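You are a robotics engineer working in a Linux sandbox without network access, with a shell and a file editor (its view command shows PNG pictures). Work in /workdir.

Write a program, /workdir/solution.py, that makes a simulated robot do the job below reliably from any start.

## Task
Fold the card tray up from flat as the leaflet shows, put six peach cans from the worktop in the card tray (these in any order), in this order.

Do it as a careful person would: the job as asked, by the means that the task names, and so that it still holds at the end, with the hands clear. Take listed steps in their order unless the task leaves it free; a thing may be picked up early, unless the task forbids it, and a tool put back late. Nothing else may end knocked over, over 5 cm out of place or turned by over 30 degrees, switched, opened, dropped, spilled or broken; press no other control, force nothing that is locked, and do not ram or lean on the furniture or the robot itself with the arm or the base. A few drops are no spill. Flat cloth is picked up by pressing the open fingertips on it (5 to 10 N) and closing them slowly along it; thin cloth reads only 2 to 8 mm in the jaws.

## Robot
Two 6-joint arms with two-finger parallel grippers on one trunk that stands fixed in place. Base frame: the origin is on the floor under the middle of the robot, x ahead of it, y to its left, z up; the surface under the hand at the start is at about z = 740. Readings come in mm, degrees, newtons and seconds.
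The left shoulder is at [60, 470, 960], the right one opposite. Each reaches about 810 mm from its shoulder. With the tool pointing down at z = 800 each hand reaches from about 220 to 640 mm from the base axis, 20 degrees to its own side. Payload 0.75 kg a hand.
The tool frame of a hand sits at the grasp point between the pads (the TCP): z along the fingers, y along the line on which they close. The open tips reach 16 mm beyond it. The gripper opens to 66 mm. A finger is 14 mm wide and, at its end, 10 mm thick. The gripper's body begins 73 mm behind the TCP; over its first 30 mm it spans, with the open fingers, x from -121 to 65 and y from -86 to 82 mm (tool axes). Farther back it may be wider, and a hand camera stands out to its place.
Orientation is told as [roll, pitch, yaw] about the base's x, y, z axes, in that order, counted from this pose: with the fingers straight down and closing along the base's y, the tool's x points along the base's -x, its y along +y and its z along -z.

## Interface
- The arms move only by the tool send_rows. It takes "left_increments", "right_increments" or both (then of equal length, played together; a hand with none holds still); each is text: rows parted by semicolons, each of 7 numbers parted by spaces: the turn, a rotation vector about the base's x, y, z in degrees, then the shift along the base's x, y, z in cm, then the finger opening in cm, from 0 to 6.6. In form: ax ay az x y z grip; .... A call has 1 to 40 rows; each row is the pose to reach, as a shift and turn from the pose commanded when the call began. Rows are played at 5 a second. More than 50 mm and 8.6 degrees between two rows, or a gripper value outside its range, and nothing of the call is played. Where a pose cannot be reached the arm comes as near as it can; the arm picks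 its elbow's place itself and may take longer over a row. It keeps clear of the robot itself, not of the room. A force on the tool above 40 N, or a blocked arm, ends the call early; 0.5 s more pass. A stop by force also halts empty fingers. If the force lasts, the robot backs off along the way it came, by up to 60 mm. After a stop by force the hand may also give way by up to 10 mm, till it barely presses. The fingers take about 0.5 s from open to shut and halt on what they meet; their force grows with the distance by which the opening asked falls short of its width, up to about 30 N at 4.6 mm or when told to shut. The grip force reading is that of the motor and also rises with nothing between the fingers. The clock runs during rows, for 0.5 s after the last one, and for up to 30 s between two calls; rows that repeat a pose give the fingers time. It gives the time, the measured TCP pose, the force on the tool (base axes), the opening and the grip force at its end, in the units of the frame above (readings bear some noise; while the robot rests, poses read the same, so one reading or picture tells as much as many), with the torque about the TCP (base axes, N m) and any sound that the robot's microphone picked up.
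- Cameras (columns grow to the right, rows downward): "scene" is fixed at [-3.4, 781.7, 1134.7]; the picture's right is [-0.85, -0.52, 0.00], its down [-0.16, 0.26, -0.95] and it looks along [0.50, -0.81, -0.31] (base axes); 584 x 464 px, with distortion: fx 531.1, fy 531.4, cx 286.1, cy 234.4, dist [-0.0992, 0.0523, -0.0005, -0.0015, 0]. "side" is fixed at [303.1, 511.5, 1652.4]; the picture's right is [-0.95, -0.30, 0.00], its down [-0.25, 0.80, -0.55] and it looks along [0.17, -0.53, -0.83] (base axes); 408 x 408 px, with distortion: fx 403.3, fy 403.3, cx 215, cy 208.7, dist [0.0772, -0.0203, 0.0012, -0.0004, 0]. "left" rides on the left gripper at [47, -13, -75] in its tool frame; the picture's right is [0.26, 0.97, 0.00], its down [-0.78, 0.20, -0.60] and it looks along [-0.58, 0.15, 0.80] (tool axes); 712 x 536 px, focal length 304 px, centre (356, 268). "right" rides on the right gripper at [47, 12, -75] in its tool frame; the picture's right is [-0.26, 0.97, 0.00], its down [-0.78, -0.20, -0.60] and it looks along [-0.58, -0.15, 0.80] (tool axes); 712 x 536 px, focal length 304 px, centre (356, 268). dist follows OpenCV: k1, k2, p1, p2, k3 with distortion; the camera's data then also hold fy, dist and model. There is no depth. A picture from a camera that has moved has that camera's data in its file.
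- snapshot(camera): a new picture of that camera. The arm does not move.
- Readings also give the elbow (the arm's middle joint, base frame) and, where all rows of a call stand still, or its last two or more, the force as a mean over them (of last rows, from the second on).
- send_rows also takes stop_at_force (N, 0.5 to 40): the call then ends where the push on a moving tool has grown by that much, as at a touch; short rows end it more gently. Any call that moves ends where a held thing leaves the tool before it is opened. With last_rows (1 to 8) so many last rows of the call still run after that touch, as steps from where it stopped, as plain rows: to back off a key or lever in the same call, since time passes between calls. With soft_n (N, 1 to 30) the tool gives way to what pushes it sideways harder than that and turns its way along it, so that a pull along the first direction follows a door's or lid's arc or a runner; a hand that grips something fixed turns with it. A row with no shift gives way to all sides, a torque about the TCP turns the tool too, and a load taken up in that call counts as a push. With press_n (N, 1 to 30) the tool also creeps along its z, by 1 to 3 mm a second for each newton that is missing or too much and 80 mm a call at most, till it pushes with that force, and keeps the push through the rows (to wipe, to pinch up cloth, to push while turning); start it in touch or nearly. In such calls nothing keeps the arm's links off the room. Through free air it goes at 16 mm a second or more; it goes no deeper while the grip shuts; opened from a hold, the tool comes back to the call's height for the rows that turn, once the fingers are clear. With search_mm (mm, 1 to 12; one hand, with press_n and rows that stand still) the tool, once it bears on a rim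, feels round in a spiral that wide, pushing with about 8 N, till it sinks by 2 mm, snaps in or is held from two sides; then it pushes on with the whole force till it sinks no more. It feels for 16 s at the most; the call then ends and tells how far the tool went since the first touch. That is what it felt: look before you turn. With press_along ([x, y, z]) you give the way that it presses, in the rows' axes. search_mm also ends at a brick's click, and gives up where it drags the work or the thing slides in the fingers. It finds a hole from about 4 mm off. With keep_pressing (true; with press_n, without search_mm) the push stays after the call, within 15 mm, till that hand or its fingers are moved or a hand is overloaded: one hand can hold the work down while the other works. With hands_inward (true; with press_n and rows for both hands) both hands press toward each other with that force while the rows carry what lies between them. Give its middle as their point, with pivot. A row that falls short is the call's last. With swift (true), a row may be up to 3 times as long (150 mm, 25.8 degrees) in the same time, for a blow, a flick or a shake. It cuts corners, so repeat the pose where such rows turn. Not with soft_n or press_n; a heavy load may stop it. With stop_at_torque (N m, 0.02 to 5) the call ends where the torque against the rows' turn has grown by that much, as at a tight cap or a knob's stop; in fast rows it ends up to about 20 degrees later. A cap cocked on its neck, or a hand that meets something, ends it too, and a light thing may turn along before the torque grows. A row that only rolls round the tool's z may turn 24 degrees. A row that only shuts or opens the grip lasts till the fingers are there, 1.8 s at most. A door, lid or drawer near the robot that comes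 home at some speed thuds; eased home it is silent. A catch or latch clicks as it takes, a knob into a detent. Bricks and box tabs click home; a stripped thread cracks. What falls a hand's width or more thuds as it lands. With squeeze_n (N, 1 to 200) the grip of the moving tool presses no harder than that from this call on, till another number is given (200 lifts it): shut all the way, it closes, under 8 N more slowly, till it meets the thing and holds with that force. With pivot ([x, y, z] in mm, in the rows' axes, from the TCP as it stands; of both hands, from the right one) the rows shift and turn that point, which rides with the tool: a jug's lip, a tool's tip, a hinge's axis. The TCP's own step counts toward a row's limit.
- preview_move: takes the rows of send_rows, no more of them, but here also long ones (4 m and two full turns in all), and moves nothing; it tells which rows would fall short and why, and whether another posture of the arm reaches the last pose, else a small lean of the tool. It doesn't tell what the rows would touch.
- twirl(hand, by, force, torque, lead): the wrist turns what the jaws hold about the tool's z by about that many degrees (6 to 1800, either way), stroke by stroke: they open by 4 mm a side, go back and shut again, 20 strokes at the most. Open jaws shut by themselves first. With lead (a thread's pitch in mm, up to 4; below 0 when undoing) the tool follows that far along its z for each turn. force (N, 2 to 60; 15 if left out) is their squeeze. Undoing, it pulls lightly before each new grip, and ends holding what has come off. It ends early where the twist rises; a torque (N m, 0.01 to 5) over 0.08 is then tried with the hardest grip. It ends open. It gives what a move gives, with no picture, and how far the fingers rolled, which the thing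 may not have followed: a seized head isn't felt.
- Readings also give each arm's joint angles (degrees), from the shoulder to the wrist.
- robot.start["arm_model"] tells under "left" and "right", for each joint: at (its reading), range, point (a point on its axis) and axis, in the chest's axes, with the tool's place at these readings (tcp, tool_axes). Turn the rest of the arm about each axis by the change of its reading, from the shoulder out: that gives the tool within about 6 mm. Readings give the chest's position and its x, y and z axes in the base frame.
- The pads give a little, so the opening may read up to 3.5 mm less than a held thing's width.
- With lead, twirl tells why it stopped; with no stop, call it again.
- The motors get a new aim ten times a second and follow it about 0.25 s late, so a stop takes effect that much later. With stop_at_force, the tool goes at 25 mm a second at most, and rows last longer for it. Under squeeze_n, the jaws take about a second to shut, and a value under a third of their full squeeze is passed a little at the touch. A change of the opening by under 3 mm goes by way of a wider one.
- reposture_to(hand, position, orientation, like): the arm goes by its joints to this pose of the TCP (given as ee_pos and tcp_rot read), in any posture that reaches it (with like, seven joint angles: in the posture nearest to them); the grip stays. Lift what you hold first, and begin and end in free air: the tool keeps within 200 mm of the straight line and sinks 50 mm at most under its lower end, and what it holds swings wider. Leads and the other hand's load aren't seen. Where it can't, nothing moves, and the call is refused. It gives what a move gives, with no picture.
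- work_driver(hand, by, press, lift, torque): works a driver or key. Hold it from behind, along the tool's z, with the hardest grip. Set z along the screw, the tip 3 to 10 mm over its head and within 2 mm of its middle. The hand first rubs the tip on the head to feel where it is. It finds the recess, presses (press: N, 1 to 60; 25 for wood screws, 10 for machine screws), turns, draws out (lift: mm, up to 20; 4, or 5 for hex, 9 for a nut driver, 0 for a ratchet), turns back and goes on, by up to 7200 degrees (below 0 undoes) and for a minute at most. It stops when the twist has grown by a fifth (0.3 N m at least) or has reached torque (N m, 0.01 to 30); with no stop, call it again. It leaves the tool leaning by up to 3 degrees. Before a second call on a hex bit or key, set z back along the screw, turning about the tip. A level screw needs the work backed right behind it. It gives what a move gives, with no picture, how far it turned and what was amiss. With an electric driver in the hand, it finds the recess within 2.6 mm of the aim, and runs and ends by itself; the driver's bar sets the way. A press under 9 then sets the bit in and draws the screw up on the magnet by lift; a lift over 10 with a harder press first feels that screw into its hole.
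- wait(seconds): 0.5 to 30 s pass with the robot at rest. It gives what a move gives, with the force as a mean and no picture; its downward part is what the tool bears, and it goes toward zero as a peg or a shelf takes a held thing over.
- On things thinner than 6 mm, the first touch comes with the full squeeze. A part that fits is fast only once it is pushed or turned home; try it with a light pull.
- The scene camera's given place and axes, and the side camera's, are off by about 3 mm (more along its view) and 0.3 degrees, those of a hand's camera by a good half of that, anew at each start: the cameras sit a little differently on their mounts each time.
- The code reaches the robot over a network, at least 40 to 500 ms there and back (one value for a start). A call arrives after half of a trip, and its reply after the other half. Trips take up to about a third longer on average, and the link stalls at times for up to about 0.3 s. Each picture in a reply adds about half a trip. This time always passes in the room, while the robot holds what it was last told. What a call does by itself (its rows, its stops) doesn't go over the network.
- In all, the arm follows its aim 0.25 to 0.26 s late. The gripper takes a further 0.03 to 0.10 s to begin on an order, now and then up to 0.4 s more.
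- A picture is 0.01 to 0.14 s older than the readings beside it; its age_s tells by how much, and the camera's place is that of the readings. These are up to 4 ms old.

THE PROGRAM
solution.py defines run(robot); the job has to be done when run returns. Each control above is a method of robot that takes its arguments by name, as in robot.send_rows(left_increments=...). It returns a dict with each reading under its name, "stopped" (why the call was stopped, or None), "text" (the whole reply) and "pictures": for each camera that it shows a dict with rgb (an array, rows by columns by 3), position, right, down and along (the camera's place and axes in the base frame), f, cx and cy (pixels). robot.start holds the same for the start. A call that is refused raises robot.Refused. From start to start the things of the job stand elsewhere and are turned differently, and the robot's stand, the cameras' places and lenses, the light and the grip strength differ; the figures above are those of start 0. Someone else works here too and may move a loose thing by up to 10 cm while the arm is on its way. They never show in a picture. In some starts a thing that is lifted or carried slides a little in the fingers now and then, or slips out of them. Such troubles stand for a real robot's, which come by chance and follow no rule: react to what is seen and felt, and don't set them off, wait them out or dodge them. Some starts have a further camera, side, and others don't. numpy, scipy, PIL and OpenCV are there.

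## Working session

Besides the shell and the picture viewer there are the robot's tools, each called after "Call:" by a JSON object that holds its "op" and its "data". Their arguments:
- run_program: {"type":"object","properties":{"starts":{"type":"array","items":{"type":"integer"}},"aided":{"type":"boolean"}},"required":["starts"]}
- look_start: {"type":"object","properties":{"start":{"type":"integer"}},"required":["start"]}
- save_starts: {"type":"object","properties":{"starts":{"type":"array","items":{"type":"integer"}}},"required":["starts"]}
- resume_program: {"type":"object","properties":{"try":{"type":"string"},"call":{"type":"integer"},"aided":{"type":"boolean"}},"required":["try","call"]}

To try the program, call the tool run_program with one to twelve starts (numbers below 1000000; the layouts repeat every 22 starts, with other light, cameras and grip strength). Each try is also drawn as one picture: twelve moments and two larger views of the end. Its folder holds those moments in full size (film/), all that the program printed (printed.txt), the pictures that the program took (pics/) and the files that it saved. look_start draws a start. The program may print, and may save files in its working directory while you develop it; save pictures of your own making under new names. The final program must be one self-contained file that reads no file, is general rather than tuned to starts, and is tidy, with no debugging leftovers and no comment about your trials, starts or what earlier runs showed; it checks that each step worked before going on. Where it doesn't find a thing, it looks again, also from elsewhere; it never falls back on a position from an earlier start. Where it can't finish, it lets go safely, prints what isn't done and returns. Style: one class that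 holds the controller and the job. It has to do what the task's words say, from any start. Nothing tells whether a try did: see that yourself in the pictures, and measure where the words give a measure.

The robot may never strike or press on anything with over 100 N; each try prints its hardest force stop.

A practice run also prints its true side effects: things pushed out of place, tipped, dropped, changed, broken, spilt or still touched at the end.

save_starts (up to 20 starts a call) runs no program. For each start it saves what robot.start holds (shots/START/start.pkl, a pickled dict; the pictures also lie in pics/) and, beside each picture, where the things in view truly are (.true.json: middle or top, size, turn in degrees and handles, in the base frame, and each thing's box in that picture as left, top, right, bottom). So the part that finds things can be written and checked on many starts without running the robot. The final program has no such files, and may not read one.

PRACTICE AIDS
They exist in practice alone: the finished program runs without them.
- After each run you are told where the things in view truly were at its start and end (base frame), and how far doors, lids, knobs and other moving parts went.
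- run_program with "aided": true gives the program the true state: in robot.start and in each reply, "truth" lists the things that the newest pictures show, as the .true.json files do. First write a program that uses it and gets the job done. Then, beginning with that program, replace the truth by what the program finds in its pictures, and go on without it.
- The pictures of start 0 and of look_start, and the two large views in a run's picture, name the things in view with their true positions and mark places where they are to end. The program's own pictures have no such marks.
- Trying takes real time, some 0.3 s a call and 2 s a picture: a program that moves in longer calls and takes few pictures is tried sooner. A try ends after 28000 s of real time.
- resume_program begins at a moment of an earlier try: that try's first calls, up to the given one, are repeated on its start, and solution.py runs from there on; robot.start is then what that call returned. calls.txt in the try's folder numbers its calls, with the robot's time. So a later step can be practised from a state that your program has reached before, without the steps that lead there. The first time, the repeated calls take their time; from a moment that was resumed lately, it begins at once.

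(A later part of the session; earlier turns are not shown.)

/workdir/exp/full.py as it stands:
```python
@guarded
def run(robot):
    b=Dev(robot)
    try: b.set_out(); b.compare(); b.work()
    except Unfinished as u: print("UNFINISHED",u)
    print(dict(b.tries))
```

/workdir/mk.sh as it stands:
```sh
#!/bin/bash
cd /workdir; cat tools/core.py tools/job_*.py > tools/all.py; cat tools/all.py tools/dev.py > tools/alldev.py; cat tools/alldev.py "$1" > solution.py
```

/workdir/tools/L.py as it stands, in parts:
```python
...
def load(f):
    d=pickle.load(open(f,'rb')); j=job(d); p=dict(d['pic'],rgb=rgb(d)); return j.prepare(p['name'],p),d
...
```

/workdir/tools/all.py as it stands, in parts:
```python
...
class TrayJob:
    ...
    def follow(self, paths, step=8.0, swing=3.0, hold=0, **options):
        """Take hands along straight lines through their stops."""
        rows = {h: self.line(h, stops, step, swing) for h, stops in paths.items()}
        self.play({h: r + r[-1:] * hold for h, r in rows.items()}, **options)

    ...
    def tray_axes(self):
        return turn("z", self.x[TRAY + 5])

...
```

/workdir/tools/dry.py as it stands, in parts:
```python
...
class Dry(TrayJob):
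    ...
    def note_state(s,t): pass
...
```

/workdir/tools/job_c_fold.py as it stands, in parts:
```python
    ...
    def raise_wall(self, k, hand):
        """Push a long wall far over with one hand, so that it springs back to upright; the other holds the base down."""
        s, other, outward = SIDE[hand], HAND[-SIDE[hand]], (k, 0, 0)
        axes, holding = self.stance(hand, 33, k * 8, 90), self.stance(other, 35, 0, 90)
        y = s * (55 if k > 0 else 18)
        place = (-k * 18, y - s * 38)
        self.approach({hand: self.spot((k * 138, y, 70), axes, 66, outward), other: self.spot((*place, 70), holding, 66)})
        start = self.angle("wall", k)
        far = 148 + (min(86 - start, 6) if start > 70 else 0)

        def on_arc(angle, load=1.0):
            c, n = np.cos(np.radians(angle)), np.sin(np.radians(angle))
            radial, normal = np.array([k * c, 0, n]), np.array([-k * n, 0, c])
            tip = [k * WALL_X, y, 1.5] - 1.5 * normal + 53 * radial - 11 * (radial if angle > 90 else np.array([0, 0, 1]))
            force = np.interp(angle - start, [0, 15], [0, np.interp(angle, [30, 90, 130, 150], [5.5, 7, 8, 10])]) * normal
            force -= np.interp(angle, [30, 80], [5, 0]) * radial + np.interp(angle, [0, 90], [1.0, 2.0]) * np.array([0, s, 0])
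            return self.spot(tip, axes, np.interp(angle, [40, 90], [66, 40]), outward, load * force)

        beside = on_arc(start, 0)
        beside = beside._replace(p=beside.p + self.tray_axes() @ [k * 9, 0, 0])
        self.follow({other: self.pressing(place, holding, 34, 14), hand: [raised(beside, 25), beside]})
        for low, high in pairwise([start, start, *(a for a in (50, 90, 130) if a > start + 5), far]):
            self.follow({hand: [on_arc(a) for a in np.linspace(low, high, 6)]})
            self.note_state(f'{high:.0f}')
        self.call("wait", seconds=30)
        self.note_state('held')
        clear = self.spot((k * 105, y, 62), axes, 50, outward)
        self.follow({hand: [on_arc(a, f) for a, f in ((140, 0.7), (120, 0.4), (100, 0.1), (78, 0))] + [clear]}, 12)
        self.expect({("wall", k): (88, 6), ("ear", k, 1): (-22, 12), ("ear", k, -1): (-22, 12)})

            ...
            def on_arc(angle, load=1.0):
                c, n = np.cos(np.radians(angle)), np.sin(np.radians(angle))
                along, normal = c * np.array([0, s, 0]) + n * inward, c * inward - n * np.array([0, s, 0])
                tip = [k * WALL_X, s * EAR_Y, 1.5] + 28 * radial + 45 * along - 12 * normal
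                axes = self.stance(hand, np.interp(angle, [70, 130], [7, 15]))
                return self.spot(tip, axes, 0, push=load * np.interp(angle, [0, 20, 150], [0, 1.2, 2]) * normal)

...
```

Call:
{"op": "run_program", "data": {"starts": [100,104,107], "aided": true}}

```text
start 100: the program ran to its end; ended at 1325 s after 548 calls; force stops 1, the hardest at 40 N; side effects: none; picture: runs/055_start100/film.png
truly, at the start (base frame, mm): card tray middle [477.0, -9.0, 741.0], turned 107.0 degrees; peach can middle [683.0, 315.0, 785.0], turned -39.0 degrees; card tray inside top [473.0, -10.0, 743.0], turned 107.0 degrees; peach can middle [418.0, 288.0, 785.0], turned -147.0 degrees; peach can middle [421.0, -342.0, 785.0], turned -134.0 degrees; peach can middle [653.0, -303.0, 785.0], turned -148.0 degrees; peach can middle [508.0, 271.0, 785.0], turned -84.0 degrees; peach can middle [510.0, -297.0, 785.0], turned -67.0 degrees; card tray left back ear middle [422.0, -176.0, 741.0], turned to 0.0 degrees (shut 90.0, open 0.0); card tray back wall middle [379.0, -39.0, 741.0], turned to 0.0 degrees (shut 90.0, open 0.0); card tray left outer wall middle [518.0, -142.0, 741.0], turned to 0.0 degrees (shut 90.0, open 0.0); card tray left wall top middle [527.0, -171.0, 741.0], turned to 0.0 degrees (shut 90.0, open 0.0); card tray right back ear middle [338.0, 99.0, 741.0], turned to 0.0 degrees (shut 90.0, open 0.0); card tray left inner wall middle [536.0, -199.0, 741.0], turned to 0.0 degrees (shut 90.0, open 0.0); card tray right wall top middle [427.0, 154.0, 741.0], turned to 0.0 degrees (shut 90.0, open 0.0); card tray right outer wall middle [436.0, 125.0, 741.0], turned to 0.0 degrees (shut 90.0, open 0.0)
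truly, at the end (base frame, mm): card tray middle [432.0, -47.0, 741.0], turned 94.0 degrees; peach can middle [467.0, -44.0, 788.0], turned -101.0 degrees; card tray inside top [428.0, -48.0, 743.0], turned 94.0 degrees; peach can middle [394.0, -52.0, 788.0], turned 117.0 degrees; peach can middle [464.0, 19.0, 788.0], turned -52.0 degrees; peach can middle [473.0, -108.0, 788.0], turned -28.0 degrees; peach can middle [397.0, -117.0, 788.0], turned -111.0 degrees; peach can middle [391.0, 13.0, 788.0], turned -68.0 degrees; card tray right wall top middle [423.0, 63.0, 795.0], turned to 88.3 degrees (shut 90.0, open 0.0); card tray left wall top middle [441.0, -157.0, 795.0], turned to 89.8 degrees (shut 90.0, open 0.0); card tray right back ear middle [381.0, 59.0, 767.0], turned to 89.6 degrees (shut 90.0, open 0.0); card tray right outer wall middle [423.0, 66.0, 768.0], turned to 89.5 degrees (shut 90.0, open 0.0); card tray right inner wall middle [424.0, 59.0, 769.0], turned to 91.0 degrees (shut 90.0, open 0.0); card tray left outer wall middle [441.0, -161.0, 768.0], turned to 89.5 degrees (shut 90.0, open 0.0); card tray left inner wall middle [440.0, -153.0, 768.0], turned to 89.5 degrees (shut 90.0, open 0.0); tank lid middle [453.0, -574.0, 760.0], turned -90.0 degrees
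truly, parts that move: card tray left back ear turns from 90 (shut) to 0 (open) degrees: 0 at the start, -27.7 to 148.2 on the way, 89.6 at the end; card tray back wall turns from 90 (shut) to 0 (open) degrees: 0 at the start, 0 to 146.1 on the way, 89.2 at the end; card tray left outer wall turns from 90 (shut) to 0 (open) degrees: 0 at the start, -0.2 to 90.5 on the way, 89.5 at the end; card tray left wall top turns from 90 (shut) to 0 (open) degrees: 0 at the start, -0.1 to 98.4 on the way, 89.8 at the end; card tray right back ear turns from 90 (shut) to 0 (open) degrees: 0 at the start, -27.7 to 145.5 on the way, 89.6 at the end; card tray left inner wall turns from 90 (shut) to 0 (open) degrees: 0 at the start, -0.1 to 110 on the way, 89.5 at the end; card tray right wall top turns from 90 (shut) to 0 (open) degrees: 0 at the start, 0 to 99.1 on the way, 88.3 at the end; card tray right outer wall turns from 90 (shut) to 0 (open) degrees: 0 at the start, -0.1 to 90.5 on the way, 89.5 at the end
{'drag_flat': 1, 'crack_wall': 4, 'raise_wall': 3, 'turn_ears': 2, 'crack_end': 2, 'raise_end': 2, 'roll_end': 2, 'drag_by_wall': 1, 'pack_can': 6}

start 104: the program ran to its end; ended at 1193 s after 589 calls; force stops 1, the hardest at 40 N; side effects: none; picture: runs/055_start104/film.png
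truly, at the start (base frame, mm): card tray middle [438.0, 41.0, 741.0], turned -132.0 degrees; peach can middle [272.0, 355.0, 785.0], turned -134.0 degrees; card tray inside top [441.0, 38.0, 743.0], turned -132.0 degrees; peach can middle [371.0, 298.0, 785.0], turned -67.0 degrees; peach can middle [267.0, -338.0, 785.0], turned -95.0 degrees; peach can middle [280.0, 269.0, 785.0], turned -87.0 degrees; peach can middle [342.0, -311.0, 785.0], turned -82.0 degrees; peach can middle [459.0, -322.0, 785.0], turned -113.0 degrees; card tray front wall middle [361.0, 110.0, 741.0], turned to 0.0 degrees (shut 90.0, open 0.0); card tray left front ear middle [458.0, 216.0, 741.0], turned to 0.0 degrees (shut 90.0, open 0.0); card tray right wall top middle [325.0, -86.0, 741.0], turned to 0.0 degrees (shut 90.0, open 0.0); card tray right inner wall middle [305.0, -108.0, 741.0], turned to 0.0 degrees (shut 90.0, open 0.0); card tray right outer wall middle [345.0, -64.0, 741.0], turned to 0.0 degrees (shut 90.0, open 0.0); card tray right back ear middle [418.0, -135.0, 741.0], turned to 0.0 degrees (shut 90.0, open 0.0); card tray left outer wall middle [531.0, 145.0, 741.0], turned to 0.0 degrees (shut 90.0, open 0.0); card tray right front ear middle [266.0, 1.0, 741.0], turned to 0.0 degrees (shut 90.0, open 0.0)
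truly, at the end (base frame, mm): card tray middle [432.0, -2.0, 741.0], turned -90.0 degrees; peach can middle [466.0, -2.0, 788.0], turned -12.0 degrees; peach can middle [394.0, -3.0, 788.0], turned -155.0 degrees; peach can middle [467.0, 63.0, 788.0], turned -101.0 degrees; peach can middle [466.0, -70.0, 788.0], turned -136.0 degrees; peach can middle [392.0, 64.0, 788.0], turned -87.0 degrees; peach can middle [392.0, -69.0, 788.0], turned -87.0 degrees; card tray right wall top middle [432.0, -113.0, 795.0], turned to 88.8 degrees (shut 90.0, open 0.0); card tray left wall top middle [433.0, 108.0, 795.0], turned to 89.0 degrees (shut 90.0, open 0.0); ice tube middle [423.0, -570.0, 799.0], turned -75.0 degrees; card tray right outer wall middle [431.0, -116.0, 768.0], turned to 89.5 degrees (shut 90.0, open 0.0); card tray left outer wall middle [433.0, 111.0, 768.0], turned to 89.5 degrees (shut 90.0, open 0.0); tank lid middle [303.0, -574.0, 760.0], turned -90.0 degrees; card tray right inner wall middle [432.0, -109.0, 769.0], turned to 90.5 degrees (shut 90.0, open 0.0)
truly, parts that move: card tray front wall turns from 90 (shut) to 0 (open) degrees: 0 at the start, 0 to 146.9 on the way, 89.9 at the end; card tray left front ear turns from 90 (shut) to 0 (open) degrees: 0 at the start, -28.3 to 148.8 on the way, 89.6 at the end; card tray right wall top turns from 90 (shut) to 0 (open) degrees: 0 at the start, 0 to 98.1 on the way, 88.8 at the end; card tray right inner wall turns from 90 (shut) to 0 (open) degrees: 0 at the start, 0 to 110.3 on the way, 90.5 at the end; card tray right outer wall turns from 90 (shut) to 0 (open) degrees: 0 at the start, -0.2 to 90.9 on the way, 89.5 at the end; card tray right back ear turns from 90 (shut) to 0 (open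) degrees: 0 at the start, -13.8 to 149.1 on the way, 89.6 at the end; card tray left outer wall turns from 90 (shut) to 0 (open) degrees: 0 at the start, -0.2 to 90.5 on the way, 89.5 at the end; card tray right front ear turns from 90 (shut) to 0 (open) degrees: 0 at the start, -28.3 to 148.9 on the way, 89.6 at the end
{'drag_flat': 1, 'crack_wall': 5, 'raise_wall': 3, 'turn_ears': 2, 'crack_end': 2, 'raise_end': 2, 'roll_end': 2, 'drag_by_wall': 1, 'pack_can': 7}

start 107: the program ran to its end; ended at 1243 s after 568 calls; force stops 1, the hardest at 40 N; side effects: none; picture: runs/055_start107/film.png
truly, at the start (base frame, mm): card tray middle [495.0, -4.0, 741.0], turned -89.0 degrees; peach can middle [669.0, 321.0, 785.0], turned -64.0 degrees; card tray inside top [499.0, -4.0, 743.0], turned -89.0 degrees; peach can middle [434.0, 354.0, 785.0], turned -161.0 degrees; peach can middle [505.0, -281.0, 785.0], turned -76.0 degrees; peach can middle [597.0, -305.0, 785.0], turned -136.0 degrees; peach can middle [422.0, 261.0, 785.0], turned -122.0 degrees; peach can middle [414.0, -315.0, 785.0], turned -116.0 degrees; card tray left front ear middle [390.0, 138.0, 741.0], turned to 0.0 degrees (shut 90.0, open 0.0); card tray front wall middle [392.0, -6.0, 741.0], turned to 0.0 degrees (shut 90.0, open 0.0); card tray left outer wall middle [492.0, 136.0, 741.0], turned to 0.0 degrees (shut 90.0, open 0.0); card tray left wall top middle [491.0, 166.0, 741.0], turned to 0.0 degrees (shut 90.0, open 0.0); card tray left inner wall middle [490.0, 196.0, 741.0], turned to 0.0 degrees (shut 90.0, open 0.0); card tray right front ear middle [397.0, -150.0, 741.0], turned to 0.0 degrees (shut 90.0, open 0.0); card tray right outer wall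 middle [498.0, -144.0, 741.0], turned to 0.0 degrees (shut 90.0, open 0.0); card tray right wall top middle [499.0, -173.0, 741.0], turned to 0.0 degrees (shut 90.0, open 0.0)
truly, at the end (base frame, mm): card tray middle [420.0, -75.0, 741.0], turned -85.0 degrees; peach can middle [459.0, -68.0, 788.0], turned -87.0 degrees; peach can middle [383.0, -81.0, 788.0], turned 145.0 degrees; peach can middle [452.0, -5.0, 788.0], turned -107.0 degrees; peach can middle [461.0, -137.0, 788.0], turned 38.0 degrees; peach can middle [388.0, -145.0, 788.0], turned -100.0 degrees; peach can middle [377.0, -13.0, 788.0], turned -93.0 degrees; card tray left wall top middle [411.0, 35.0, 795.0], turned to 88.5 degrees (shut 90.0, open 0.0); card tray right wall top middle [430.0, -184.0, 795.0], turned to 89.2 degrees (shut 90.0, open 0.0); card tray left outer wall middle [411.0, 39.0, 768.0], turned to 89.5 degrees (shut 90.0, open 0.0); card tray right outer wall middle [430.0, -188.0, 768.0], turned to 89.5 degrees (shut 90.0, open 0.0); tank lid middle [453.0, -574.0, 760.0], turned -90.0 degrees; card tray right inner wall middle [429.0, -181.0, 769.0], turned to 90.0 degrees (shut 90.0, open 0.0); ice tube middle [573.0, -570.0, 799.0], turned -75.0 degrees
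truly, parts that move: card tray left front ear turns from 90 (shut) to 0 (open) degrees: 0 at the start, -28.1 to 143.8 on the way, 89.6 at the end; card tray front wall turns from 90 (shut) to 0 (open) degrees: 0 at the start, 0 to 146.9 on the way, 89.2 at the end; card tray left outer wall turns from 90 (shut) to 0 (open) degrees: 0 at the start, -0.1 to 90.5 on the way, 89.5 at the end; card tray left wall top turns from 90 (shut) to 0 (open) degrees: 0 at the start, -0.1 to 98.8 on the way, 88.5 at the end; card tray left inner wall turns from 90 (shut) to 0 (open) degrees: 0 at the start, 0 to 109.6 on the way, 90.7 at the end; card tray right front ear turns from 90 (shut) to 0 (open) degrees: 0 at the start, -28.1 to 148.2 on the way, 89.6 at the end; card tray right outer wall turns from 90 (shut) to 0 (open) degrees: 0 at the start, -0.2 to 90.5 on the way, 89.5 at the end; card tray right wall top turns from 90 (shut) to 0 (open) degrees: 0 at the start, 0 to 98.8 on the way, 89.2 at the end
{'drag_flat': 1, 'crack_wall': 4, 'raise_wall': 3, 'drag_by_wall': 2, 'turn_ears': 2, 'crack_end': 2, 'raise_end': 2, 'roll_end': 2, 'pack_can': 7}
```

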